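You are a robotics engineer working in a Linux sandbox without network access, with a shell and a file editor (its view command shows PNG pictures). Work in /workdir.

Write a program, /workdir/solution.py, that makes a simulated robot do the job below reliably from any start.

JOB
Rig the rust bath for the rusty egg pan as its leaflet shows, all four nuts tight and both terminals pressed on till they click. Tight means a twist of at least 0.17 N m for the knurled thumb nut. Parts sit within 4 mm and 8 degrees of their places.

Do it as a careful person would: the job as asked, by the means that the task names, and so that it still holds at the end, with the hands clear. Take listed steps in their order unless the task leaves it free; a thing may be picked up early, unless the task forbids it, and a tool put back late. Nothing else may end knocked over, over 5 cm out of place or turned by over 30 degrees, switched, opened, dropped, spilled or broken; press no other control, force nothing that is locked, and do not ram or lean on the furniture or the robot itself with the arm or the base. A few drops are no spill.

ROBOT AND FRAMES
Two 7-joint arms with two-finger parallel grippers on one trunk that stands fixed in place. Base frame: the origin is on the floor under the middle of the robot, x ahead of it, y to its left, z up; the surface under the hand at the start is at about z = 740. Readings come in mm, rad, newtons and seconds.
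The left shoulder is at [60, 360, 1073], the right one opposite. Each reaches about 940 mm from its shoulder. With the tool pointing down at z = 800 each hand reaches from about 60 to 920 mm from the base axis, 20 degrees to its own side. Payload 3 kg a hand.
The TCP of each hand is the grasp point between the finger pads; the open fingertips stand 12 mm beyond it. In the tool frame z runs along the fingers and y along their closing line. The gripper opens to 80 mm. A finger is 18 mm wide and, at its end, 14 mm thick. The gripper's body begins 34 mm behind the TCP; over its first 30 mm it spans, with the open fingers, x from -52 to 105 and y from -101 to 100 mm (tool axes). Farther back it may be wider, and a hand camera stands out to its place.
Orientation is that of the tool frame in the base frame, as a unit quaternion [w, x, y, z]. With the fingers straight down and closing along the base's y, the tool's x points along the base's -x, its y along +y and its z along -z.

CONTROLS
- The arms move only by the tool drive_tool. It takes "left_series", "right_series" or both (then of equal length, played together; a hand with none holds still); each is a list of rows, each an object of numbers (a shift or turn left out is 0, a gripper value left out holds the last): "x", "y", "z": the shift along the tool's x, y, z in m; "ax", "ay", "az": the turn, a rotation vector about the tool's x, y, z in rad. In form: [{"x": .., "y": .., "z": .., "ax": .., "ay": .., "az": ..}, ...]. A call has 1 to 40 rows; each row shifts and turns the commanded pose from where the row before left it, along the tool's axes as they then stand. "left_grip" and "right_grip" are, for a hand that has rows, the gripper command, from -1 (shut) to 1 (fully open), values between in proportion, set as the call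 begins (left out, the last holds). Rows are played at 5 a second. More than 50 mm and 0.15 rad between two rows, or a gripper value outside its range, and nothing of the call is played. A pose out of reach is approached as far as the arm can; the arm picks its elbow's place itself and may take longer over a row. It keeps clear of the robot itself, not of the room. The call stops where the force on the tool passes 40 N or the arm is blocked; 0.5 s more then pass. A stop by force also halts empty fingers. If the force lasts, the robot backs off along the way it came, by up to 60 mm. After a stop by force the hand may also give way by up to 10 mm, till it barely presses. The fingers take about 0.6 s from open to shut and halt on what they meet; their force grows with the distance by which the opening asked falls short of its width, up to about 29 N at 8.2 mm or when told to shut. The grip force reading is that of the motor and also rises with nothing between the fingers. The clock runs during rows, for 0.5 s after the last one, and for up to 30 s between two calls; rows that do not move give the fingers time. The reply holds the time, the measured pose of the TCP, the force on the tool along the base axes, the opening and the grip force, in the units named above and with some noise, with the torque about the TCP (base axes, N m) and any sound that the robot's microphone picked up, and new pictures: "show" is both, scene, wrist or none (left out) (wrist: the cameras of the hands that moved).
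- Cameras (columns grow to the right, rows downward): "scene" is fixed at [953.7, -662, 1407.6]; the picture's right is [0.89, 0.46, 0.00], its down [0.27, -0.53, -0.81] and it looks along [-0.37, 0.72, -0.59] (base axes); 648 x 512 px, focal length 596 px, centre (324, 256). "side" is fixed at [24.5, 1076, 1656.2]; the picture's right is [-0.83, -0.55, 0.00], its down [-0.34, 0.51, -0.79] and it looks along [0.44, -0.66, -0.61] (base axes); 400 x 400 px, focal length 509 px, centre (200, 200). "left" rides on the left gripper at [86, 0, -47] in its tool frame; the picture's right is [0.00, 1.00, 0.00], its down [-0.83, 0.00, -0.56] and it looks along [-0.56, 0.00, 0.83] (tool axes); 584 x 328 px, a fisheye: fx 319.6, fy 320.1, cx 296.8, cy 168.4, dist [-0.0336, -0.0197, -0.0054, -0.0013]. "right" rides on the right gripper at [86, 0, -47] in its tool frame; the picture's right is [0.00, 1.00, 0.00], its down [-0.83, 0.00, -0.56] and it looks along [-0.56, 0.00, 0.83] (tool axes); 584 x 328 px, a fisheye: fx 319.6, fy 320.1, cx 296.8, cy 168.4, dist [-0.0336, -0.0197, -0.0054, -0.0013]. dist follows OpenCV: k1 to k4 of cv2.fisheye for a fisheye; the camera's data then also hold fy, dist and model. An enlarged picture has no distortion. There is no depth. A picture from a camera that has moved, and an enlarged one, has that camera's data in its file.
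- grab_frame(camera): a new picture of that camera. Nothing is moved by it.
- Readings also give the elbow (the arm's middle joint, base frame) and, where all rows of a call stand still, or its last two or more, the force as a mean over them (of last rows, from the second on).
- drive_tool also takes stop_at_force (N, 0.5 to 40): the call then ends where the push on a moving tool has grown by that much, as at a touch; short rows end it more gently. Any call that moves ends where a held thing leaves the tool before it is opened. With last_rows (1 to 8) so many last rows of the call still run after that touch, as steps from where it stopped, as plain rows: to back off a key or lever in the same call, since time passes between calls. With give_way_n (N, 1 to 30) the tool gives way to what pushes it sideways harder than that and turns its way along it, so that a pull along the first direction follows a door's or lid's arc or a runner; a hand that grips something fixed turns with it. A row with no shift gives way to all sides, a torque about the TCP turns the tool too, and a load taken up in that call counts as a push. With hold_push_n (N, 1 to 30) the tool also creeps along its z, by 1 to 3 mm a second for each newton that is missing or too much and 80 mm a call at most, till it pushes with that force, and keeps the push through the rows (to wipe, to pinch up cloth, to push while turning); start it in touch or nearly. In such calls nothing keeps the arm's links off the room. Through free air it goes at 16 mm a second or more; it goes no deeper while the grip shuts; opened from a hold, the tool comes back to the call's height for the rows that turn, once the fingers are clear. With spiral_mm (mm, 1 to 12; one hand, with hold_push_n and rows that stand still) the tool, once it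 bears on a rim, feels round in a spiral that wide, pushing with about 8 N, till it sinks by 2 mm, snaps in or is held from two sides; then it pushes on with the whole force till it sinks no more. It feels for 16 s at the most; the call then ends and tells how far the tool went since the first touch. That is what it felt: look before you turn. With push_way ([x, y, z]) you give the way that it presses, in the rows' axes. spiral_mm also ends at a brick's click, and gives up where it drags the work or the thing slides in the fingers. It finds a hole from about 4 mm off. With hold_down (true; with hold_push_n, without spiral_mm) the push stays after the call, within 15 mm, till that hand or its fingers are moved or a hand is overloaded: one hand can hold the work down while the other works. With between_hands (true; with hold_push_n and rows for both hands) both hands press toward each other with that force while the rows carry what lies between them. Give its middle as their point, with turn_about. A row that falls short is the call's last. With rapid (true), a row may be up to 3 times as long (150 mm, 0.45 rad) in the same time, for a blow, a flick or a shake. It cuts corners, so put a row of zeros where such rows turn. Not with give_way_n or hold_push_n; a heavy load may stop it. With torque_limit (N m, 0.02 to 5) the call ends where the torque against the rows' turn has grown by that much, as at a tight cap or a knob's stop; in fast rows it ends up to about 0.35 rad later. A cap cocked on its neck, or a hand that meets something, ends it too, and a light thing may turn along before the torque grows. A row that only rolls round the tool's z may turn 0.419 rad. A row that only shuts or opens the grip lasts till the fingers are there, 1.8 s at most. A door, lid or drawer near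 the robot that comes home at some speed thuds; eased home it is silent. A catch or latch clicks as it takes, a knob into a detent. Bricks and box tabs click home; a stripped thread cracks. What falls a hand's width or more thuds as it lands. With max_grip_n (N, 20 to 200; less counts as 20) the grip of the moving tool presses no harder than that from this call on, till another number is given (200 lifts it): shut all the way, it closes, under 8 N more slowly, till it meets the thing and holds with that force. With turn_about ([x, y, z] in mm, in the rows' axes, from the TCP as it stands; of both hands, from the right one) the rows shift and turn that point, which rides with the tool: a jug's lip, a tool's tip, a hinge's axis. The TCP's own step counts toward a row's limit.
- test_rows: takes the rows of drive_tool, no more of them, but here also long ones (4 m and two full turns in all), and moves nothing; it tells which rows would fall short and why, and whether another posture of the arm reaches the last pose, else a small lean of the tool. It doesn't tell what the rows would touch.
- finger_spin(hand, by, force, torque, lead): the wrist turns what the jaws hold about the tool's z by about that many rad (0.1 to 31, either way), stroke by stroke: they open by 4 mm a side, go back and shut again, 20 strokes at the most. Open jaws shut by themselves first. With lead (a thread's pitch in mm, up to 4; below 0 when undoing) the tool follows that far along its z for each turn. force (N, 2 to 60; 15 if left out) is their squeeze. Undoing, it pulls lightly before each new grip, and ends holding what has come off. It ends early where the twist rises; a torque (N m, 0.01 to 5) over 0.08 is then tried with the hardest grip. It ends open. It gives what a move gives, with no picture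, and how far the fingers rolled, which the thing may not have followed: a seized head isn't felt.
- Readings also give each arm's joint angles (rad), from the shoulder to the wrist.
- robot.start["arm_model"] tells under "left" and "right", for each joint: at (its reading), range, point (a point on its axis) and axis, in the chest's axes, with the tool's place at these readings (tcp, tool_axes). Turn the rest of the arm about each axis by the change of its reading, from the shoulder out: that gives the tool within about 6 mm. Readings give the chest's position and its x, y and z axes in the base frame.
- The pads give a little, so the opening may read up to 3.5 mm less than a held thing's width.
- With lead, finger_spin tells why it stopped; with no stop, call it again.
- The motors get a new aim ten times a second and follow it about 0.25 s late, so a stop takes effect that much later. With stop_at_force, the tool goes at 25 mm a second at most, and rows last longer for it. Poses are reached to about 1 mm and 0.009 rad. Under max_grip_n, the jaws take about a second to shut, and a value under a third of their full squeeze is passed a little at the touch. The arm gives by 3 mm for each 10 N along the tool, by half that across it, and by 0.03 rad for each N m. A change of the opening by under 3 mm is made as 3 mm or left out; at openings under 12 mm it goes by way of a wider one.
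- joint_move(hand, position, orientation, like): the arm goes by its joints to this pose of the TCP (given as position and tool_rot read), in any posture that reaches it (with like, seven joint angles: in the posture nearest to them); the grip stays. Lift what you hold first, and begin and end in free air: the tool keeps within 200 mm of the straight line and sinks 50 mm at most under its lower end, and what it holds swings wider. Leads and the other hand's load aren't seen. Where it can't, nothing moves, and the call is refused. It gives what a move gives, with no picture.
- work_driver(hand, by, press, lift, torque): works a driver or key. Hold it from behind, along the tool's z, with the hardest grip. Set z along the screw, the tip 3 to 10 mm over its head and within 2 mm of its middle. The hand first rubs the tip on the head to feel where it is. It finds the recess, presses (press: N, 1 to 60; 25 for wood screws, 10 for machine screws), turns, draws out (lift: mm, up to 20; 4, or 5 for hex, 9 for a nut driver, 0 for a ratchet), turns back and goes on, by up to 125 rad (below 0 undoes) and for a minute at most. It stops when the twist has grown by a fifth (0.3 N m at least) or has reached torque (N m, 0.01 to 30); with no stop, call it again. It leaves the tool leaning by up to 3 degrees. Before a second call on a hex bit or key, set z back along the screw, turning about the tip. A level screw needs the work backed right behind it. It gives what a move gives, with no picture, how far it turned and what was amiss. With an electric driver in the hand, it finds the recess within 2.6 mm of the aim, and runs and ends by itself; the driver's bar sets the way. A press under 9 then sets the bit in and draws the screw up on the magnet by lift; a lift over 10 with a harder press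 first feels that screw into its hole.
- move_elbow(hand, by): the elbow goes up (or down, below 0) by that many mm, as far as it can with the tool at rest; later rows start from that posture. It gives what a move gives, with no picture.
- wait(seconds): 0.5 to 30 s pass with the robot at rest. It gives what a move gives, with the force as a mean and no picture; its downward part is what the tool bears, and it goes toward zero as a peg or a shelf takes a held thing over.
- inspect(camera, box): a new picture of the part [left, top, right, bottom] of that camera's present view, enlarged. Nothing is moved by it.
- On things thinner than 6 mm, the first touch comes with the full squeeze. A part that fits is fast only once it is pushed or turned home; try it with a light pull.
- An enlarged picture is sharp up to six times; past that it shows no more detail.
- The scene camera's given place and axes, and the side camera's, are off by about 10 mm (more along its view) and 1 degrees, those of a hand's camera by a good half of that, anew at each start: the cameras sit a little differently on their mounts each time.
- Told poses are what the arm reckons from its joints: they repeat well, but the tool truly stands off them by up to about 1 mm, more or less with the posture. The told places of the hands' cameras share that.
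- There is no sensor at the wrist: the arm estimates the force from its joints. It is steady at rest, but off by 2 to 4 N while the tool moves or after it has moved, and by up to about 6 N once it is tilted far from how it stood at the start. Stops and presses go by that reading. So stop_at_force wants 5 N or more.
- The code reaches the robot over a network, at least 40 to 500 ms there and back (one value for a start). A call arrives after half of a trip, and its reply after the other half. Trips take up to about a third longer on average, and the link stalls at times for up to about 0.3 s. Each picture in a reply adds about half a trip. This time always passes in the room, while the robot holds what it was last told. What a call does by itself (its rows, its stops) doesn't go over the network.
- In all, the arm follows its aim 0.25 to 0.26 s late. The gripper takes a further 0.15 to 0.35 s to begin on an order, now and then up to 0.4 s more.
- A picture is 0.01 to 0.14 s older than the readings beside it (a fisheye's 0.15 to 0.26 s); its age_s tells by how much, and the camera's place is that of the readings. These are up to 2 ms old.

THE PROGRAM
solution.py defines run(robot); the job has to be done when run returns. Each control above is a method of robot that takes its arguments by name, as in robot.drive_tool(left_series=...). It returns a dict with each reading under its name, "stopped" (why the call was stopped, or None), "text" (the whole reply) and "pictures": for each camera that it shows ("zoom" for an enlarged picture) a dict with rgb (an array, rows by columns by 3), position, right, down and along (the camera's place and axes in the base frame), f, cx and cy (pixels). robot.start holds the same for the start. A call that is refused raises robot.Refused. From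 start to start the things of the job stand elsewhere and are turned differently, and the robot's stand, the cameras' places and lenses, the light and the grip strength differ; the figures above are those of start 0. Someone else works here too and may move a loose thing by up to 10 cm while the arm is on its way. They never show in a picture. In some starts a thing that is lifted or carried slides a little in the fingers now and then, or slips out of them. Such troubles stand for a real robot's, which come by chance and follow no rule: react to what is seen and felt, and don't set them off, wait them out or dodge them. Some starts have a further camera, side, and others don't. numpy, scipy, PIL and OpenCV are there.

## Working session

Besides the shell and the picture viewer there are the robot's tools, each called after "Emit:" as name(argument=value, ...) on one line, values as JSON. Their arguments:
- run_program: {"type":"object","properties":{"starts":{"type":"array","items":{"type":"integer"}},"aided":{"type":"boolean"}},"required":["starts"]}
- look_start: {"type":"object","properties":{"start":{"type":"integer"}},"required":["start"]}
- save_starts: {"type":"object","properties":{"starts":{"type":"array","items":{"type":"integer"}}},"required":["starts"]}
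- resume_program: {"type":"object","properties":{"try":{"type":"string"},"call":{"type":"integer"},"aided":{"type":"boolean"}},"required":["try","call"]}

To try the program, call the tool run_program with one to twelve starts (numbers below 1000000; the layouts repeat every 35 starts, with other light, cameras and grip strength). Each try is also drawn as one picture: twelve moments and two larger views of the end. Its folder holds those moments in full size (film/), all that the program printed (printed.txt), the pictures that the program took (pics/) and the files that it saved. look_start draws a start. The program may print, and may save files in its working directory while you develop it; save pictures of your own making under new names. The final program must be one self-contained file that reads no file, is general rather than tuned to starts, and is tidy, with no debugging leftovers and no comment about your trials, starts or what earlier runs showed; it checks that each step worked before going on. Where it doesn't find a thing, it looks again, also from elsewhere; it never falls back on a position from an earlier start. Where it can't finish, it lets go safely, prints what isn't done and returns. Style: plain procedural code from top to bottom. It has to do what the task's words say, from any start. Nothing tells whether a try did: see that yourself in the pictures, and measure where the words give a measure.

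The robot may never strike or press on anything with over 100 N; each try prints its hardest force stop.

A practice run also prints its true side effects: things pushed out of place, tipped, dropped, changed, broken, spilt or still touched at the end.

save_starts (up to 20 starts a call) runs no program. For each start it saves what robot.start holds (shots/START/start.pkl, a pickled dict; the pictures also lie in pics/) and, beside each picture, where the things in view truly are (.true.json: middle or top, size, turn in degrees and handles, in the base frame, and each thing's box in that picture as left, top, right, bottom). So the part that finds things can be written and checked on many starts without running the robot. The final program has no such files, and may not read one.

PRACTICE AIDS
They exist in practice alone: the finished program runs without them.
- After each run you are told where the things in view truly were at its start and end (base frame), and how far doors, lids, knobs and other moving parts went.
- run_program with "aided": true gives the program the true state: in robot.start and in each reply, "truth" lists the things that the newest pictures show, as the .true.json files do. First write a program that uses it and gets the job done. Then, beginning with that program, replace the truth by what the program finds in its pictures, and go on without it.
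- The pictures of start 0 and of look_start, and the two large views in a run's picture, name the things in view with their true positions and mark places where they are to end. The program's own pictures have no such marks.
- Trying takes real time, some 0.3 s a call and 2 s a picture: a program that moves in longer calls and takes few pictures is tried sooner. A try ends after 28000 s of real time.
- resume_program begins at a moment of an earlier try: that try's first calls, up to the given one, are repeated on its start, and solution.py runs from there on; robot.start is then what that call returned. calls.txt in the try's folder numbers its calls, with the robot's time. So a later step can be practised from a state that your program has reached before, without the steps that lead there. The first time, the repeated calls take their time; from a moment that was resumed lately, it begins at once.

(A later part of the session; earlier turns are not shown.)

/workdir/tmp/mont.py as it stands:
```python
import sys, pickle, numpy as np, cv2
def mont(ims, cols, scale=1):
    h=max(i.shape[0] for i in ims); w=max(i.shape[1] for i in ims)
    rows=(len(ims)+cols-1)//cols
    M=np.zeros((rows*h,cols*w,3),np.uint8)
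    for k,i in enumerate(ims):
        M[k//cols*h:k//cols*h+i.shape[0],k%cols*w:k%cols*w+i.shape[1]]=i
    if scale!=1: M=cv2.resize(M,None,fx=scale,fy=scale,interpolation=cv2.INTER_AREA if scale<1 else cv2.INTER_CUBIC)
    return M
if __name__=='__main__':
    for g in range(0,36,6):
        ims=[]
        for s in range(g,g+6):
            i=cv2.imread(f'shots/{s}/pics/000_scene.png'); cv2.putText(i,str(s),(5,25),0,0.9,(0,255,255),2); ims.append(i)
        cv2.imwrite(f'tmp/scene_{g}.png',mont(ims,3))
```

Emit:
run_program(starts=[0,1,2,3,4,5,6,7,8,9,10,11], aided=true)

```text
start 0: the program ran to its end; ended at 39 s after 24 calls; force stops 0; side effects: none; picture: runs/009_start0/film.png
truly, at the start (base frame, mm): plastic screen middle [708.0, 105.0, 814.0], turned -90.0 degrees; plastic screen middle [763.0, 105.0, 814.0], turned -90.0 degrees; steel anode middle [595.0, -80.0, 825.0], turned -90.0 degrees; steel anode middle [595.0, -135.0, 825.0], turned -90.0 degrees; steel anode middle [595.0, -190.0, 825.0], turned -90.0 degrees; steel anode middle [595.0, -245.0, 825.0], turned -90.0 degrees; rusty egg pan middle [700.0, -120.0, 840.0], turned -90.0 degrees; wooden bridge middle [687.0, 380.0, 772.0], turned -90.0 degrees; short copper link middle [480.0, 380.0, 767.0], turned -90.0 degrees; short copper link middle [528.0, 380.0, 767.0], turned -90.0 degrees; long copper link middle [576.0, 380.0, 767.0], turned -90.0 degrees; copper terminal link middle [624.0, 380.0, 775.0], turned -90.0 degrees; stem thermometer middle [740.0, -43.0, 764.0], turned 96.0 degrees; knurled thumb nut middle [506.0, -169.0, 760.0], turned 155.0 degrees; knurled thumb nut middle [679.0, 64.0, 760.0], turned 8.0 degrees; knurled thumb nut middle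 [768.0, -119.0, 760.0], turned 79.0 degrees
truly, at the end (base frame, mm): plastic screen middle [708.0, 105.0, 814.0], turned -90.0 degrees; plastic screen middle [763.0, 105.0, 814.0], turned -90.0 degrees; steel anode middle [595.0, -80.0, 825.0], turned -90.0 degrees; steel anode middle [595.0, -135.0, 825.0], turned -90.0 degrees; steel anode middle [595.0, -190.0, 825.0], turned -90.0 degrees; steel anode middle [595.0, -245.0, 825.0], turned -90.0 degrees; rusty egg pan middle [700.0, -120.0, 840.0], turned -90.0 degrees; wooden bridge middle [687.0, 380.0, 772.0], turned -90.0 degrees; short copper link middle [480.0, 380.0, 767.0], turned -90.0 degrees; short copper link middle [528.0, 380.0, 767.0], turned -90.0 degrees; long copper link middle [576.0, 380.0, 767.0], turned -90.0 degrees; copper terminal link middle [624.0, 380.0, 775.0], turned -90.0 degrees; stem thermometer middle [740.0, -43.0, 764.0], turned 96.0 degrees; knurled thumb nut middle [506.0, -169.0, 760.0], turned 155.0 degrees; knurled thumb nut middle [679.0, 64.0, 760.0], turned 8.0 degrees; knurled thumb nut middle [768.0, -119.0, 760.0], turned 79.0 degrees
move right [ 711.2 -155.  1067.2] -> [ 691.9 -156.  1067.2] rot err 0.003 None [0.251, 1.026, 0.028, 0.44, 0.14, 2.178, 0.325]

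start 1: the program ran to its end; ended at 34 s after 24 calls; force stops 0; side effects: none; picture: runs/009_start1/film.png
truly, at the start (base frame, mm): plastic screen middle [608.0, 155.0, 814.0], turned -90.0 degrees; plastic screen middle [663.0, 155.0, 814.0], turned -90.0 degrees; steel anode middle [495.0, -30.0, 825.0], turned -90.0 degrees; steel anode middle [495.0, -85.0, 825.0], turned -90.0 degrees; steel anode middle [495.0, -140.0, 825.0], turned -90.0 degrees; steel anode middle [495.0, -195.0, 825.0], turned -90.0 degrees; rusty egg pan middle [600.0, -70.0, 840.0], turned -90.0 degrees; wooden bridge middle [587.0, 430.0, 772.0], turned -90.0 degrees; short copper link middle [380.0, 430.0, 767.0], turned -90.0 degrees; short copper link middle [428.0, 430.0, 767.0], turned -90.0 degrees; long copper link middle [476.0, 430.0, 767.0], turned -90.0 degrees; copper terminal link middle [524.0, 430.0, 775.0], turned -90.0 degrees; stem thermometer middle [507.0, -241.0, 764.0], turned -105.0 degrees; knurled thumb nut middle [666.0, -24.0, 760.0], turned 169.0 degrees; knurled thumb nut middle [557.0, -50.0, 760.0], turned 157.0 degrees; knurled thumb nut middle [446.0, -95.0, 760.0], turned 76.0 degrees
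truly, at the end (base frame, mm): plastic screen middle [608.0, 155.0, 814.0], turned -90.0 degrees; plastic screen middle [663.0, 155.0, 814.0], turned -90.0 degrees; steel anode middle [495.0, -30.0, 825.0], turned -90.0 degrees; steel anode middle [495.0, -85.0, 825.0], turned -90.0 degrees; steel anode middle [495.0, -140.0, 825.0], turned -90.0 degrees; steel anode middle [495.0, -195.0, 825.0], turned -90.0 degrees; rusty egg pan middle [600.0, -70.0, 840.0], turned -90.0 degrees; wooden bridge middle [587.0, 430.0, 772.0], turned -90.0 degrees; short copper link middle [380.0, 430.0, 767.0], turned -90.0 degrees; short copper link middle [428.0, 430.0, 767.0], turned -90.0 degrees; long copper link middle [476.0, 430.0, 767.0], turned -90.0 degrees; copper terminal link middle [524.0, 430.0, 775.0], turned -90.0 degrees; stem thermometer middle [507.0, -241.0, 764.0], turned -105.0 degrees; knurled thumb nut middle [666.0, -24.0, 760.0], turned 169.0 degrees; knurled thumb nut middle [557.0, -50.0, 760.0], turned 157.0 degrees; knurled thumb nut middle [446.0, -95.0, 760.0], turned 76.0 degrees

start 2: the program ran to its end; ended at 36 s after 24 calls; force stops 0; side effects: none; picture: runs/009_start2/film.png
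truly, at the start (base frame, mm): plastic screen middle [658.0, 105.0, 814.0], turned -90.0 degrees; plastic screen middle [713.0, 105.0, 814.0], turned -90.0 degrees; steel anode middle [545.0, -80.0, 825.0], turned -90.0 degrees; steel anode middle [545.0, -135.0, 825.0], turned -90.0 degrees; steel anode middle [545.0, -190.0, 825.0], turned -90.0 degrees; steel anode middle [545.0, -245.0, 825.0], turned -90.0 degrees; rusty egg pan middle [650.0, -120.0, 840.0], turned -90.0 degrees; wooden bridge middle [637.0, 380.0, 772.0], turned -90.0 degrees; short copper link middle [430.0, 380.0, 767.0], turned -90.0 degrees; short copper link middle [478.0, 380.0, 767.0], turned -90.0 degrees; long copper link middle [526.0, 380.0, 767.0], turned -90.0 degrees; copper terminal link middle [574.0, 380.0, 775.0], turned -90.0 degrees; stem thermometer middle [696.0, -120.0, 764.0], turned 23.0 degrees; knurled thumb nut middle [651.0, -284.0, 760.0], turned 114.0 degrees; knurled thumb nut middle [511.0, -113.0, 760.0], turned 2.0 degrees; knurled thumb nut middle [601.0, -130.0, 760.0], turned -31.0 degrees
truly, at the end (base frame, mm): plastic screen middle [658.0, 105.0, 814.0], turned -90.0 degrees; plastic screen middle [713.0, 105.0, 814.0], turned -90.0 degrees; steel anode middle [545.0, -80.0, 825.0], turned -90.0 degrees; steel anode middle [545.0, -135.0, 825.0], turned -90.0 degrees; steel anode middle [545.0, -190.0, 825.0], turned -90.0 degrees; steel anode middle [545.0, -245.0, 825.0], turned -90.0 degrees; rusty egg pan middle [650.0, -120.0, 840.0], turned -90.0 degrees; wooden bridge middle [637.0, 380.0, 772.0], turned -90.0 degrees; short copper link middle [430.0, 380.0, 767.0], turned -90.0 degrees; short copper link middle [478.0, 380.0, 767.0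], turned -90.0 degrees; long copper link middle [526.0, 380.0, 767.0], turned -90.0 degrees; copper terminal link middle [574.0, 380.0, 775.0], turned -90.0 degrees; stem thermometer middle [696.0, -120.0, 764.0], turned 23.0 degrees; knurled thumb nut middle [651.0, -284.0, 760.0], turned 114.0 degrees; knurled thumb nut middle [511.0, -113.0, 760.0], turned 2.0 degrees; knurled thumb nut middle [601.0, -130.0, 760.0], turned -31.0 degrees

start 3: the program ran to its end; ended at 40 s after 24 calls; force stops 0; side effects: none; picture: runs/009_start3/film.png
truly, at the start (base frame, mm): plastic screen middle [658.0, 155.0, 814.0], turned -90.0 degrees; plastic screen middle [713.0, 155.0, 814.0], turned -90.0 degrees; steel anode middle [545.0, -30.0, 825.0], turned -90.0 degrees; steel anode middle [545.0, -85.0, 825.0], turned -90.0 degrees; steel anode middle [545.0, -140.0, 825.0], turned -90.0 degrees; steel anode middle [545.0, -195.0, 825.0], turned -90.0 degrees; rusty egg pan middle [650.0, -70.0, 840.0], turned -90.0 degrees; wooden bridge middle [637.0, 430.0, 772.0], turned -90.0 degrees; short copper link middle [430.0, 430.0, 767.0], turned -90.0 degrees; short copper link middle [478.0, 430.0, 767.0], turned -90.0 degrees; long copper link middle [526.0, 430.0, 767.0], turned -90.0 degrees; copper terminal link middle [574.0, 430.0, 775.0], turned -90.0 degrees; stem thermometer middle [719.0, -240.0, 764.0], turned 99.0 degrees; knurled thumb nut middle [477.0, -185.0, 760.0], turned 90.0 degrees; knurled thumb nut middle [591.0, -114.0, 760.0], turned -40.0 degrees; knurled thumb nut middle [628.0, -185.0, 760.0], turned 89.0 degrees
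truly, at the end (base frame, mm): plastic screen middle [658.0, 155.0, 814.0], turned -90.0 degrees; plastic screen middle [713.0, 155.0, 814.0], turned -90.0 degrees; steel anode middle [545.0, -30.0, 825.0], turned -90.0 degrees; steel anode middle [545.0, -85.0, 825.0], turned -90.0 degrees; steel anode middle [545.0, -140.0, 825.0], turned -90.0 degrees; steel anode middle [545.0, -195.0, 825.0], turned -90.0 degrees; rusty egg pan middle [650.0, -70.0, 840.0], turned -90.0 degrees; wooden bridge middle [637.0, 430.0, 772.0], turned -90.0 degrees; short copper link middle [430.0, 430.0, 767.0], turned -90.0 degrees; short copper link middle [478.0, 430.0, 767.0], turned -90.0 degrees; long copper link middle [526.0, 430.0, 767.0], turned -90.0 degrees; copper terminal link middle [574.0, 430.0, 775.0], turned -90.0 degrees; stem thermometer middle [719.0, -240.0, 764.0], turned 99.0 degrees; knurled thumb nut middle [477.0, -185.0, 760.0], turned 90.0 degrees; knurled thumb nut middle [591.0, -114.0, 760.0], turned -40.0 degrees; knurled thumb nut middle [628.0, -185.0, 760.0], turned 89.0 degrees

start 4: the program ran to its end; ended at 45 s after 24 calls; force stops 0; side effects: none; picture: runs/009_start4/film.png
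truly, at the start (base frame, mm): plastic screen middle [608.0, 55.0, 814.0], turned -90.0 degrees; plastic screen middle [663.0, 55.0, 814.0], turned -90.0 degrees; steel anode middle [495.0, -130.0, 825.0], turned -90.0 degrees; steel anode middle [495.0, -185.0, 825.0], turned -90.0 degrees; steel anode middle [495.0, -240.0, 825.0], turned -90.0 degrees; steel anode middle [495.0, -295.0, 825.0], turned -90.0 degrees; rusty egg pan middle [600.0, -170.0, 840.0], turned -90.0 degrees; wooden bridge middle [587.0, 330.0, 772.0], turned -90.0 degrees; short copper link middle [380.0, 330.0, 767.0], turned -90.0 degrees; short copper link middle [428.0, 330.0, 767.0], turned -90.0 degrees; long copper link middle [476.0, 330.0, 767.0], turned -90.0 degrees; copper terminal link middle [524.0, 330.0, 775.0], turned -90.0 degrees; stem thermometer middle [653.0, -305.0, 764.0], turned -43.0 degrees; knurled thumb nut middle [536.0, -103.0, 760.0], turned -104.0 degrees; knurled thumb nut middle [429.0, -199.0, 760.0], turned -156.0 degrees; knurled thumb nut middle [405.0, -360.0, 760.0], turned 73.0 degrees
truly, at the end (base frame, mm): plastic screen middle [608.0, 55.0, 814.0], turned -90.0 degrees; plastic screen middle [663.0, 55.0, 814.0], turned -90.0 degrees; steel anode middle [495.0, -130.0, 825.0], turned -90.0 degrees; steel anode middle [495.0, -185.0, 825.0], turned -90.0 degrees; steel anode middle [495.0, -240.0, 825.0], turned -90.0 degrees; steel anode middle [495.0, -295.0, 825.0], turned -90.0 degrees; rusty egg pan middle [600.0, -170.0, 840.0], turned -90.0 degrees; wooden bridge middle [587.0, 330.0, 772.0], turned -90.0 degrees; short copper link middle [380.0, 330.0, 767.0], turned -90.0 degrees; short copper link middle [428.0, 330.0, 767.0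], turned -90.0 degrees; long copper link middle [476.0, 330.0, 767.0], turned -90.0 degrees; copper terminal link middle [524.0, 330.0, 775.0], turned -90.0 degrees; stem thermometer middle [653.0, -305.0, 764.0], turned -43.0 degrees; knurled thumb nut middle [536.0, -103.0, 760.0], turned -104.0 degrees; knurled thumb nut middle [429.0, -199.0, 760.0], turned -156.0 degrees; knurled thumb nut middle [405.0, -360.0, 760.0], turned 73.0 degrees

start 5: the program ran to its end; ended at 39 s after 24 calls; force stops 0; side effects: none; picture: runs/009_start5/film.png
truly, at the start (base frame, mm): plastic screen middle [658.0, 155.0, 814.0], turned -90.0 degrees; plastic screen middle [713.0, 155.0, 814.0], turned -90.0 degrees; steel anode middle [545.0, -30.0, 825.0], turned -90.0 degrees; steel anode middle [545.0, -85.0, 825.0], turned -90.0 degrees; steel anode middle [545.0, -140.0, 825.0], turned -90.0 degrees; steel anode middle [545.0, -195.0, 825.0], turned -90.0 degrees; rusty egg pan middle [650.0, -70.0, 840.0], turned -90.0 degrees; wooden bridge middle [637.0, 430.0, 772.0], turned -90.0 degrees; short copper link middle [430.0, 430.0, 767.0], turned -90.0 degrees; short copper link middle [478.0, 430.0, 767.0], turned -90.0 degrees; long copper link middle [526.0, 430.0, 767.0], turned -90.0 degrees; copper terminal link middle [574.0, 430.0, 775.0], turned -90.0 degrees; stem thermometer middle [721.0, -98.0, 764.0], turned 41.0 degrees; knurled thumb nut middle [443.0, -278.0, 752.0], turned 0.0 degrees; knurled thumb nut middle [543.0, -235.0, 760.0], turned -51.0 degrees; knurled thumb nut middle [406.0, -126.0, 760.0], turned -29.0 degrees
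truly, at the end (base frame, mm): plastic screen middle [658.0, 155.0, 814.0], turned -90.0 degrees; plastic screen middle [713.0, 155.0, 814.0], turned -90.0 degrees; steel anode middle [545.0, -30.0, 825.0], turned -90.0 degrees; steel anode middle [545.0, -85.0, 825.0], turned -90.0 degrees; steel anode middle [545.0, -140.0, 825.0], turned -90.0 degrees; steel anode middle [545.0, -195.0, 825.0], turned -90.0 degrees; rusty egg pan middle [650.0, -70.0, 840.0], turned -90.0 degrees; wooden bridge middle [637.0, 430.0, 772.0], turned -90.0 degrees; short copper link middle [430.0, 430.0, 767.0], turned -90.0 degrees; short copper link middle [478.0, 430.0, 767.0], turned -90.0 degrees; long copper link middle [526.0, 430.0, 767.0], turned -90.0 degrees; copper terminal link middle [574.0, 430.0, 775.0], turned -90.0 degrees; stem thermometer middle [721.0, -98.0, 764.0], turned 41.0 degrees; knurled thumb nut middle [443.0, -278.0, 752.0], turned 0.0 degrees; knurled thumb nut middle [543.0, -235.0, 760.0], turned -51.0 degrees; knurled thumb nut middle [406.0, -126.0, 760.0], turned -29.0 degrees

start 6: the program ran to its end; ended at 39 s after 24 calls; force stops 0; side effects: none; picture: runs/009_start6/film.png
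truly, at the start (base frame, mm): plastic screen middle [608.0, 155.0, 814.0], turned -90.0 degrees; plastic screen middle [663.0, 155.0, 814.0], turned -90.0 degrees; steel anode middle [495.0, -30.0, 825.0], turned -90.0 degrees; steel anode middle [495.0, -85.0, 825.0], turned -90.0 degrees; steel anode middle [495.0, -140.0, 825.0], turned -90.0 degrees; steel anode middle [495.0, -195.0, 825.0], turned -90.0 degrees; rusty egg pan middle [600.0, -70.0, 840.0], turned -90.0 degrees; wooden bridge middle [587.0, 430.0, 772.0], turned -90.0 degrees; short copper link middle [380.0, 430.0, 767.0], turned -90.0 degrees; short copper link middle [428.0, 430.0, 767.0], turned -90.0 degrees; long copper link middle [476.0, 430.0, 767.0], turned -90.0 degrees; copper terminal link middle [524.0, 430.0, 775.0], turned -90.0 degrees; stem thermometer middle [541.0, -278.0, 780.0], turned 22.0 degrees; knurled thumb nut middle [543.0, -183.0, 760.0], turned 180.0 degrees; knurled thumb nut middle [358.0, -58.0, 760.0], turned 50.0 degrees; knurled thumb nut middle [445.0, -258.0, 760.0], turned -51.0 degrees
truly, at the end (base frame, mm): plastic screen middle [608.0, 155.0, 814.0], turned -90.0 degrees; plastic screen middle [663.0, 155.0, 814.0], turned -90.0 degrees; steel anode middle [495.0, -30.0, 825.0], turned -90.0 degrees; steel anode middle [495.0, -85.0, 825.0], turned -90.0 degrees; steel anode middle [495.0, -140.0, 825.0], turned -90.0 degrees; steel anode middle [495.0, -195.0, 825.0], turned -90.0 degrees; rusty egg pan middle [600.0, -70.0, 840.0], turned -90.0 degrees; wooden bridge middle [587.0, 430.0, 772.0], turned -90.0 degrees; short copper link middle [380.0, 430.0, 767.0], turned -90.0 degrees; short copper link middle [428.0, 430.0, 767.0],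 turned -90.0 degrees; long copper link middle [476.0, 430.0, 767.0], turned -90.0 degrees; copper terminal link middle [524.0, 430.0, 775.0], turned -90.0 degrees; stem thermometer middle [541.0, -278.0, 780.0], turned 22.0 degrees; knurled thumb nut middle [543.0, -183.0, 760.0], turned 180.0 degrees; knurled thumb nut middle [358.0, -58.0, 760.0], turned 50.0 degrees; knurled thumb nut middle [445.0, -258.0, 760.0], turned -51.0 degrees

start 7: the program ran to its end; ended at 36 s after 24 calls; force stops 0; side effects: none; picture: runs/009_start7/film.png
truly, at the start (base frame, mm): plastic screen middle [608.0, 155.0, 814.0], turned -90.0 degrees; plastic screen middle [663.0, 155.0, 814.0], turned -90.0 degrees; steel anode middle [495.0, -30.0, 825.0], turned -90.0 degrees; steel anode middle [495.0, -85.0, 825.0], turned -90.0 degrees; steel anode middle [495.0, -140.0, 825.0], turned -90.0 degrees; steel anode middle [495.0, -195.0, 825.0], turned -90.0 degrees; rusty egg pan middle [600.0, -70.0, 840.0], turned -90.0 degrees; wooden bridge middle [587.0, 430.0, 772.0], turned -90.0 degrees; short copper link middle [380.0, 430.0, 767.0], turned -90.0 degrees; short copper link middle [428.0, 430.0, 767.0], turned -90.0 degrees; long copper link middle [476.0, 430.0, 767.0], turned -90.0 degrees; copper terminal link middle [524.0, 430.0, 775.0], turned -90.0 degrees; stem thermometer middle [388.0, -251.0, 764.0], turned -153.0 degrees; knurled thumb nut middle [334.0, 207.0, 751.0], turned -148.0 degrees; knurled thumb nut middle [675.0, -7.0, 760.0], turned 6.0 degrees; knurled thumb nut middle [552.0, -138.0, 760.0], turned -81.0 degrees
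truly, at the end (base frame, mm): plastic screen middle [608.0, 155.0, 814.0], turned -90.0 degrees; plastic screen middle [663.0, 155.0, 814.0], turned -90.0 degrees; steel anode middle [495.0, -30.0, 825.0], turned -90.0 degrees; steel anode middle [495.0, -85.0, 825.0], turned -90.0 degrees; steel anode middle [495.0, -140.0, 825.0], turned -90.0 degrees; steel anode middle [495.0, -195.0, 825.0], turned -90.0 degrees; rusty egg pan middle [600.0, -70.0, 840.0], turned -90.0 degrees; wooden bridge middle [587.0, 430.0, 772.0], turned -90.0 degrees; short copper link middle [380.0, 430.0, 767.0], turned -90.0 degrees; short copper link middle [428.0, 430.0, 767.0], turned -90.0 degrees; long copper link middle [476.0, 430.0, 767.0], turned -90.0 degrees; copper terminal link middle [524.0, 430.0, 775.0], turned -90.0 degrees; stem thermometer middle [388.0, -251.0, 764.0], turned -153.0 degrees; knurled thumb nut middle [334.0, 207.0, 751.0], turned -148.0 degrees; knurled thumb nut middle [675.0, -7.0, 760.0], turned 6.0 degrees; knurled thumb nut middle [552.0, -138.0, 760.0], turned -81.0 degrees

start 8: the program ran to its end; ended at 36 s after 24 calls; force stops 0; side effects: none; picture: runs/009_start8/film.png
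truly, at the start (base frame, mm): plastic screen middle [658.0, 5.0, 814.0], turned -90.0 degrees; plastic screen middle [713.0, 5.0, 814.0], turned -90.0 degrees; steel anode middle [545.0, -180.0, 825.0], turned -90.0 degrees; steel anode middle [545.0, -235.0, 825.0], turned -90.0 degrees; steel anode middle [545.0, -290.0, 825.0], turned -90.0 degrees; steel anode middle [545.0, -345.0, 825.0], turned -90.0 degrees; rusty egg pan middle [650.0, -220.0, 840.0], turned -90.0 degrees; wooden bridge middle [637.0, 280.0, 772.0], turned -90.0 degrees; short copper link middle [430.0, 280.0, 767.0], turned -90.0 degrees; short copper link middle [478.0, 280.0, 767.0], turned -90.0 degrees; long copper link middle [526.0, 280.0, 767.0], turned -90.0 degrees; copper terminal link middle [574.0, 280.0, 775.0], turned -90.0 degrees; stem thermometer middle [449.0, -242.0, 764.0], turned -128.0 degrees; knurled thumb nut middle [513.0, -327.0, 760.0], turned -93.0 degrees; knurled thumb nut middle [736.0, -179.0, 760.0], turned 56.0 degrees; knurled thumb nut middle [476.0, -372.0, 760.0], turned 95.0 degrees
truly, at the end (base frame, mm): plastic screen middle [658.0, 5.0, 814.0], turned -90.0 degrees; plastic screen middle [713.0, 5.0, 814.0], turned -90.0 degrees; steel anode middle [545.0, -180.0, 825.0], turned -90.0 degrees; steel anode middle [545.0, -235.0, 825.0], turned -90.0 degrees; steel anode middle [545.0, -290.0, 825.0], turned -90.0 degrees; steel anode middle [545.0, -345.0, 825.0], turned -90.0 degrees; rusty egg pan middle [650.0, -220.0, 840.0], turned -90.0 degrees; wooden bridge middle [637.0, 280.0, 772.0], turned -90.0 degrees; short copper link middle [430.0, 280.0, 767.0], turned -90.0 degrees; short copper link middle [478.0, 280.0, 767.0],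 turned -90.0 degrees; long copper link middle [526.0, 280.0, 767.0], turned -90.0 degrees; copper terminal link middle [574.0, 280.0, 775.0], turned -90.0 degrees; stem thermometer middle [449.0, -242.0, 764.0], turned -128.0 degrees; knurled thumb nut middle [513.0, -327.0, 760.0], turned -93.0 degrees; knurled thumb nut middle [736.0, -179.0, 760.0], turned 56.0 degrees; knurled thumb nut middle [476.0, -372.0, 760.0], turned 95.0 degrees

start 9: the program ran to its end; ended at 40 s after 24 calls; force stops 0; side effects: none; picture: runs/009_start9/film.png
truly, at the start (base frame, mm): plastic screen middle [608.0, 105.0, 814.0], turned -90.0 degrees; plastic screen middle [663.0, 105.0, 814.0], turned -90.0 degrees; steel anode middle [495.0, -80.0, 825.0], turned -90.0 degrees; steel anode middle [495.0, -135.0, 825.0], turned -90.0 degrees; steel anode middle [495.0, -190.0, 825.0], turned -90.0 degrees; steel anode middle [495.0, -245.0, 825.0], turned -90.0 degrees; rusty egg pan middle [600.0, -120.0, 840.0], turned -90.0 degrees; wooden bridge middle [587.0, 380.0, 772.0], turned -90.0 degrees; short copper link middle [380.0, 380.0, 767.0], turned -90.0 degrees; short copper link middle [428.0, 380.0, 767.0], turned -90.0 degrees; long copper link middle [476.0, 380.0, 767.0], turned -90.0 degrees; copper terminal link middle [524.0, 380.0, 775.0], turned -90.0 degrees; stem thermometer middle [631.0, -37.0, 764.0], turned 134.0 degrees; knurled thumb nut middle [413.0, -67.0, 760.0], turned 38.0 degrees; knurled thumb nut middle [375.0, -300.0, 760.0], turned -177.0 degrees; knurled thumb nut middle [408.0, -149.0, 760.0], turned -9.0 degrees
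truly, at the end (base frame, mm): plastic screen middle [608.0, 105.0, 814.0], turned -90.0 degrees; plastic screen middle [663.0, 105.0, 814.0], turned -90.0 degrees; steel anode middle [495.0, -80.0, 825.0], turned -90.0 degrees; steel anode middle [495.0, -135.0, 825.0], turned -90.0 degrees; steel anode middle [495.0, -190.0, 825.0], turned -90.0 degrees; steel anode middle [495.0, -245.0, 825.0], turned -90.0 degrees; rusty egg pan middle [600.0, -120.0, 840.0], turned -90.0 degrees; wooden bridge middle [587.0, 380.0, 772.0], turned -90.0 degrees; short copper link middle [380.0, 380.0, 767.0], turned -90.0 degrees; short copper link middle [428.0, 380.0, 767.0], turned -90.0 degrees; long copper link middle [476.0, 380.0, 767.0], turned -90.0 degrees; copper terminal link middle [524.0, 380.0, 775.0], turned -90.0 degrees; stem thermometer middle [631.0, -37.0, 764.0], turned 134.0 degrees; knurled thumb nut middle [413.0, -67.0, 760.0], turned 38.0 degrees; knurled thumb nut middle [375.0, -300.0, 760.0], turned -177.0 degrees; knurled thumb nut middle [408.0, -149.0, 760.0], turned -9.0 degrees

start 10: the program ran to its end; ended at 37 s after 24 calls; force stops 0; side effects: none; picture: runs/009_start10/film.png
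truly, at the start (base frame, mm): plastic screen middle [708.0, 55.0, 814.0], turned -90.0 degrees; plastic screen middle [763.0, 55.0, 814.0], turned -90.0 degrees; steel anode middle [595.0, -130.0, 825.0], turned -90.0 degrees; steel anode middle [595.0, -185.0, 825.0], turned -90.0 degrees; steel anode middle [595.0, -240.0, 825.0], turned -90.0 degrees; steel anode middle [595.0, -295.0, 825.0], turned -90.0 degrees; rusty egg pan middle [700.0, -170.0, 840.0], turned -90.0 degrees; wooden bridge middle [687.0, 330.0, 772.0], turned -90.0 degrees; short copper link middle [480.0, 330.0, 767.0], turned -90.0 degrees; short copper link middle [528.0, 330.0, 767.0], turned -90.0 degrees; long copper link middle [576.0, 330.0, 767.0], turned -90.0 degrees; copper terminal link middle [624.0, 330.0, 775.0], turned -90.0 degrees; stem thermometer middle [602.0, -330.0, 764.0], turned 98.0 degrees; knurled thumb nut middle [645.0, -150.0, 760.0], turned -79.0 degrees; knurled thumb nut middle [431.0, -228.0, 752.0], turned -93.0 degrees; knurled thumb nut middle [655.0, -269.0, 760.0], turned 167.0 degrees
truly, at the end (base frame, mm): plastic screen middle [708.0, 55.0, 814.0], turned -90.0 degrees; plastic screen middle [763.0, 55.0, 814.0], turned -90.0 degrees; steel anode middle [595.0, -130.0, 825.0], turned -90.0 degrees; steel anode middle [595.0, -185.0, 825.0], turned -90.0 degrees; steel anode middle [595.0, -240.0, 825.0], turned -90.0 degrees; steel anode middle [595.0, -295.0, 825.0], turned -90.0 degrees; rusty egg pan middle [700.0, -170.0, 840.0], turned -90.0 degrees; wooden bridge middle [687.0, 330.0, 772.0], turned -90.0 degrees; short copper link middle [480.0, 330.0, 767.0], turned -90.0 degrees; short copper link middle [528.0, 330.0, 767.0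], turned -90.0 degrees; long copper link middle [576.0, 330.0, 767.0], turned -90.0 degrees; copper terminal link middle [624.0, 330.0, 775.0], turned -90.0 degrees; stem thermometer middle [602.0, -330.0, 764.0], turned 98.0 degrees; knurled thumb nut middle [645.0, -150.0, 760.0], turned -79.0 degrees; knurled thumb nut middle [431.0, -228.0, 752.0], turned -93.0 degrees; knurled thumb nut middle [655.0, -269.0, 760.0], turned 167.0 degrees
move right [ 711.2 -205.  1067.2] -> [ 704.1 -206.1 1067.8] rot err 0.007 None [0.183, 1.045, 0.051, 0.4, 0.075, 2.203, 0.25]

start 11: the program ran to its end; ended at 37 s after 24 calls; force stops 0; side effects: none; picture: runs/009_start11/film.png
truly, at the start (base frame, mm): plastic screen middle [708.0, 55.0, 814.0], turned -90.0 degrees; plastic screen middle [763.0, 55.0, 814.0], turned -90.0 degrees; steel anode middle [595.0, -130.0, 825.0], turned -90.0 degrees; steel anode middle [595.0, -185.0, 825.0], turned -90.0 degrees; steel anode middle [595.0, -240.0, 825.0], turned -90.0 degrees; steel anode middle [595.0, -295.0, 825.0], turned -90.0 degrees; rusty egg pan middle [700.0, -170.0, 840.0], turned -90.0 degrees; wooden bridge middle [687.0, 330.0, 772.0], turned -90.0 degrees; short copper link middle [480.0, 330.0, 767.0], turned -90.0 degrees; short copper link middle [528.0, 330.0, 767.0], turned -90.0 degrees; long copper link middle [576.0, 330.0, 767.0], turned -90.0 degrees; copper terminal link middle [624.0, 330.0, 775.0], turned -90.0 degrees; stem thermometer middle [677.0, -84.0, 764.0], turned -23.0 degrees; knurled thumb nut middle [621.0, -342.0, 760.0], turned -100.0 degrees; knurled thumb nut middle [647.0, -161.0, 760.0], turned -109.0 degrees; knurled thumb nut middle [761.0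, -248.0, 760.0], turned 1.0 degrees
truly, at the end (base frame, mm): plastic screen middle [708.0, 55.0, 814.0], turned -90.0 degrees; plastic screen middle [763.0, 55.0, 814.0], turned -90.0 degrees; steel anode middle [595.0, -130.0, 825.0], turned -90.0 degrees; steel anode middle [595.0, -185.0, 825.0], turned -90.0 degrees; steel anode middle [595.0, -240.0, 825.0], turned -90.0 degrees; steel anode middle [595.0, -295.0, 825.0], turned -90.0 degrees; rusty egg pan middle [700.0, -170.0, 840.0], turned -90.0 degrees; wooden bridge middle [687.0, 330.0, 772.0], turned -90.0 degrees; short copper link middle [480.0, 330.0, 767.0], turned -90.0 degrees; short copper link middle [528.0, 330.0, 767.0], turned -90.0 degrees; long copper link middle [576.0, 330.0, 767.0], turned -90.0 degrees; copper terminal link middle [624.0, 330.0, 775.0], turned -90.0 degrees; stem thermometer middle [677.0, -84.0, 764.0], turned -23.0 degrees; knurled thumb nut middle [621.0, -342.0, 760.0], turned -100.0 degrees; knurled thumb nut middle [647.0, -161.0, 760.0], turned -109.0 degrees; knurled thumb nut middle [761.0, -248.0, 760.0], turned 1.0 degrees
move right [ 711.2 -205.  1067.2] -> [ 703.7 -205.8 1067.1] rot err 0.003 None [0.171, 1.018, 0.087, 0.456, 0.051, 2.18, 0.257]
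```

```bash
cd /workdir
python3 - <<'E'
import sys; sys.path.insert(0,'/workdir/tmp')
from mont import mont
import cv2,glob
ims=[]
for s in range(12):
    fs=sorted(glob.glob(f'/workdir/runs/009_start{s}/pics/*zoom.png'))
    i=cv2.imread(fs[4])[::-1,::-1].copy(); i=i[40:520,40:540].copy(); cv2.putText(i,str(s),(5,25),0,0.9,(0,255,255),2); ims.append(i)
cv2.imwrite('/workdir/tmp/a.png',mont(ims,4))
E
```

```text
(no output)
```

View /workdir/tmp/a.png

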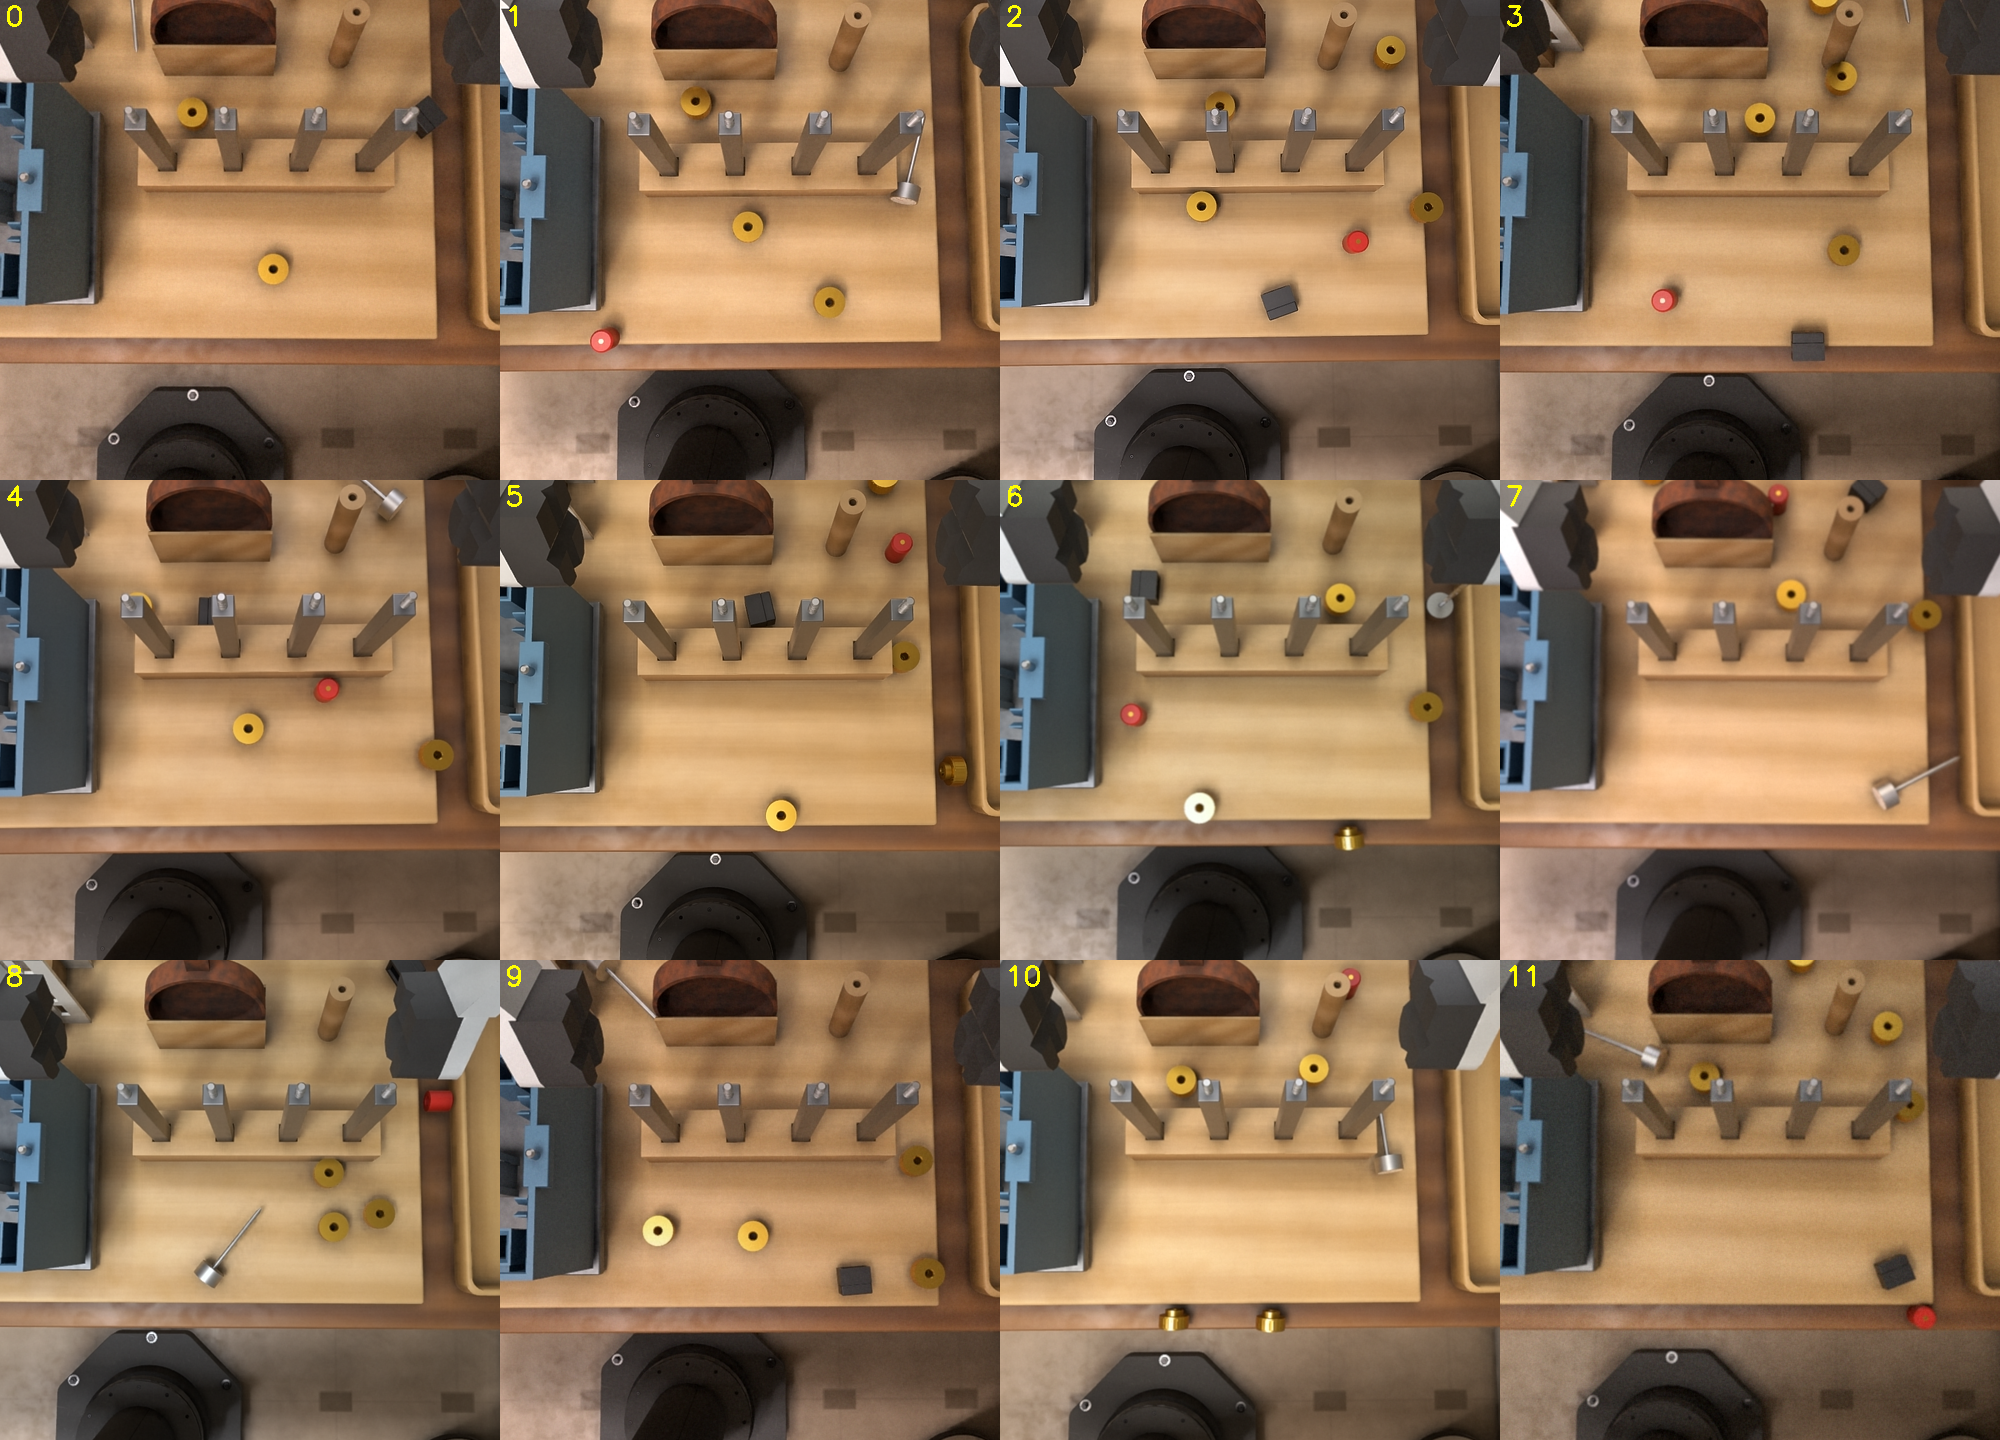

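```bash
cd /workdir
cat > tmp/off.py <<'E'
import numpy as np, cv2, json, glob, os
from scipy.spatial.transform import Rotation as Rot
def load(f):
    c=json.load(open(f[:-4]+'.json'))
    for k in ('position','right','down','along','dist'):
        if k in c: c[k]=np.array(c[k],float)
    c['rgb']=cv2.imread(f)[:,:,::-1].copy()
    return c
def zooms(run): return [load(f) for f in sorted(glob.glob(f'/workdir/runs/{run}/pics/*zoom.png'))]
def pic(run,i): return load(glob.glob(f'/workdir/runs/{run}/pics/{i:03d}_*.png')[0])
def ray(c,uv):
    uv=np.asarray(uv,float)
    d=np.stack([(uv[...,0]-c['cx'])/c['f'],(uv[...,1]-c['cy'])/c['f'],np.ones(uv.shape[:-1])],-1)
    d=d@np.stack([c['right'],c['down'],c['along']])
    return d/np.linalg.norm(d,axis=-1,keepdims=True)
def tri(obs):
    A=np.zeros((3,3));b=np.zeros(3)
    for c,uv in obs:
        d=ray(c,uv);M=np.eye(3)-np.outer(d,d);A+=M;b+=M@c['position']
    return np.linalg.solve(A,b)
def onz(c,uv,z):
    d=ray(c,uv); return c['position']+d*((z-c['position'][2])/d[...,2])[...,None]
E
python3 - <<'E'
import sys; sys.path.insert(0,'/workdir/tmp')
from off import *
a=pic('005_start2',5); b=pic('005_start2',28)
un=lambda p,s=0.8:(583-p[0]/s,583-p[1]/s)
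for n,p,q in (('far-left',(84,149),(106,373)),('far-right',(395,151),(194,106)),('near-left',(76,364),(377,430)),('near-right',(400,367),(369,114)),('pegL',(76,253),(235,401)),('pegR',(402,256),(280,112))):
    print(n,tri([(a,un(p)),(b,un(q))]).round(1))
E
```

```text
far-left [587.1 216.9 860.6]
far-right [586.9 -19.7 856. ]
near-left [428.1 218.7 859.1]
near-right [435.   -5.5 883. ]
pegL [508.7 218.5 865. ]
pegR [506.8 -20.  860.9]
```

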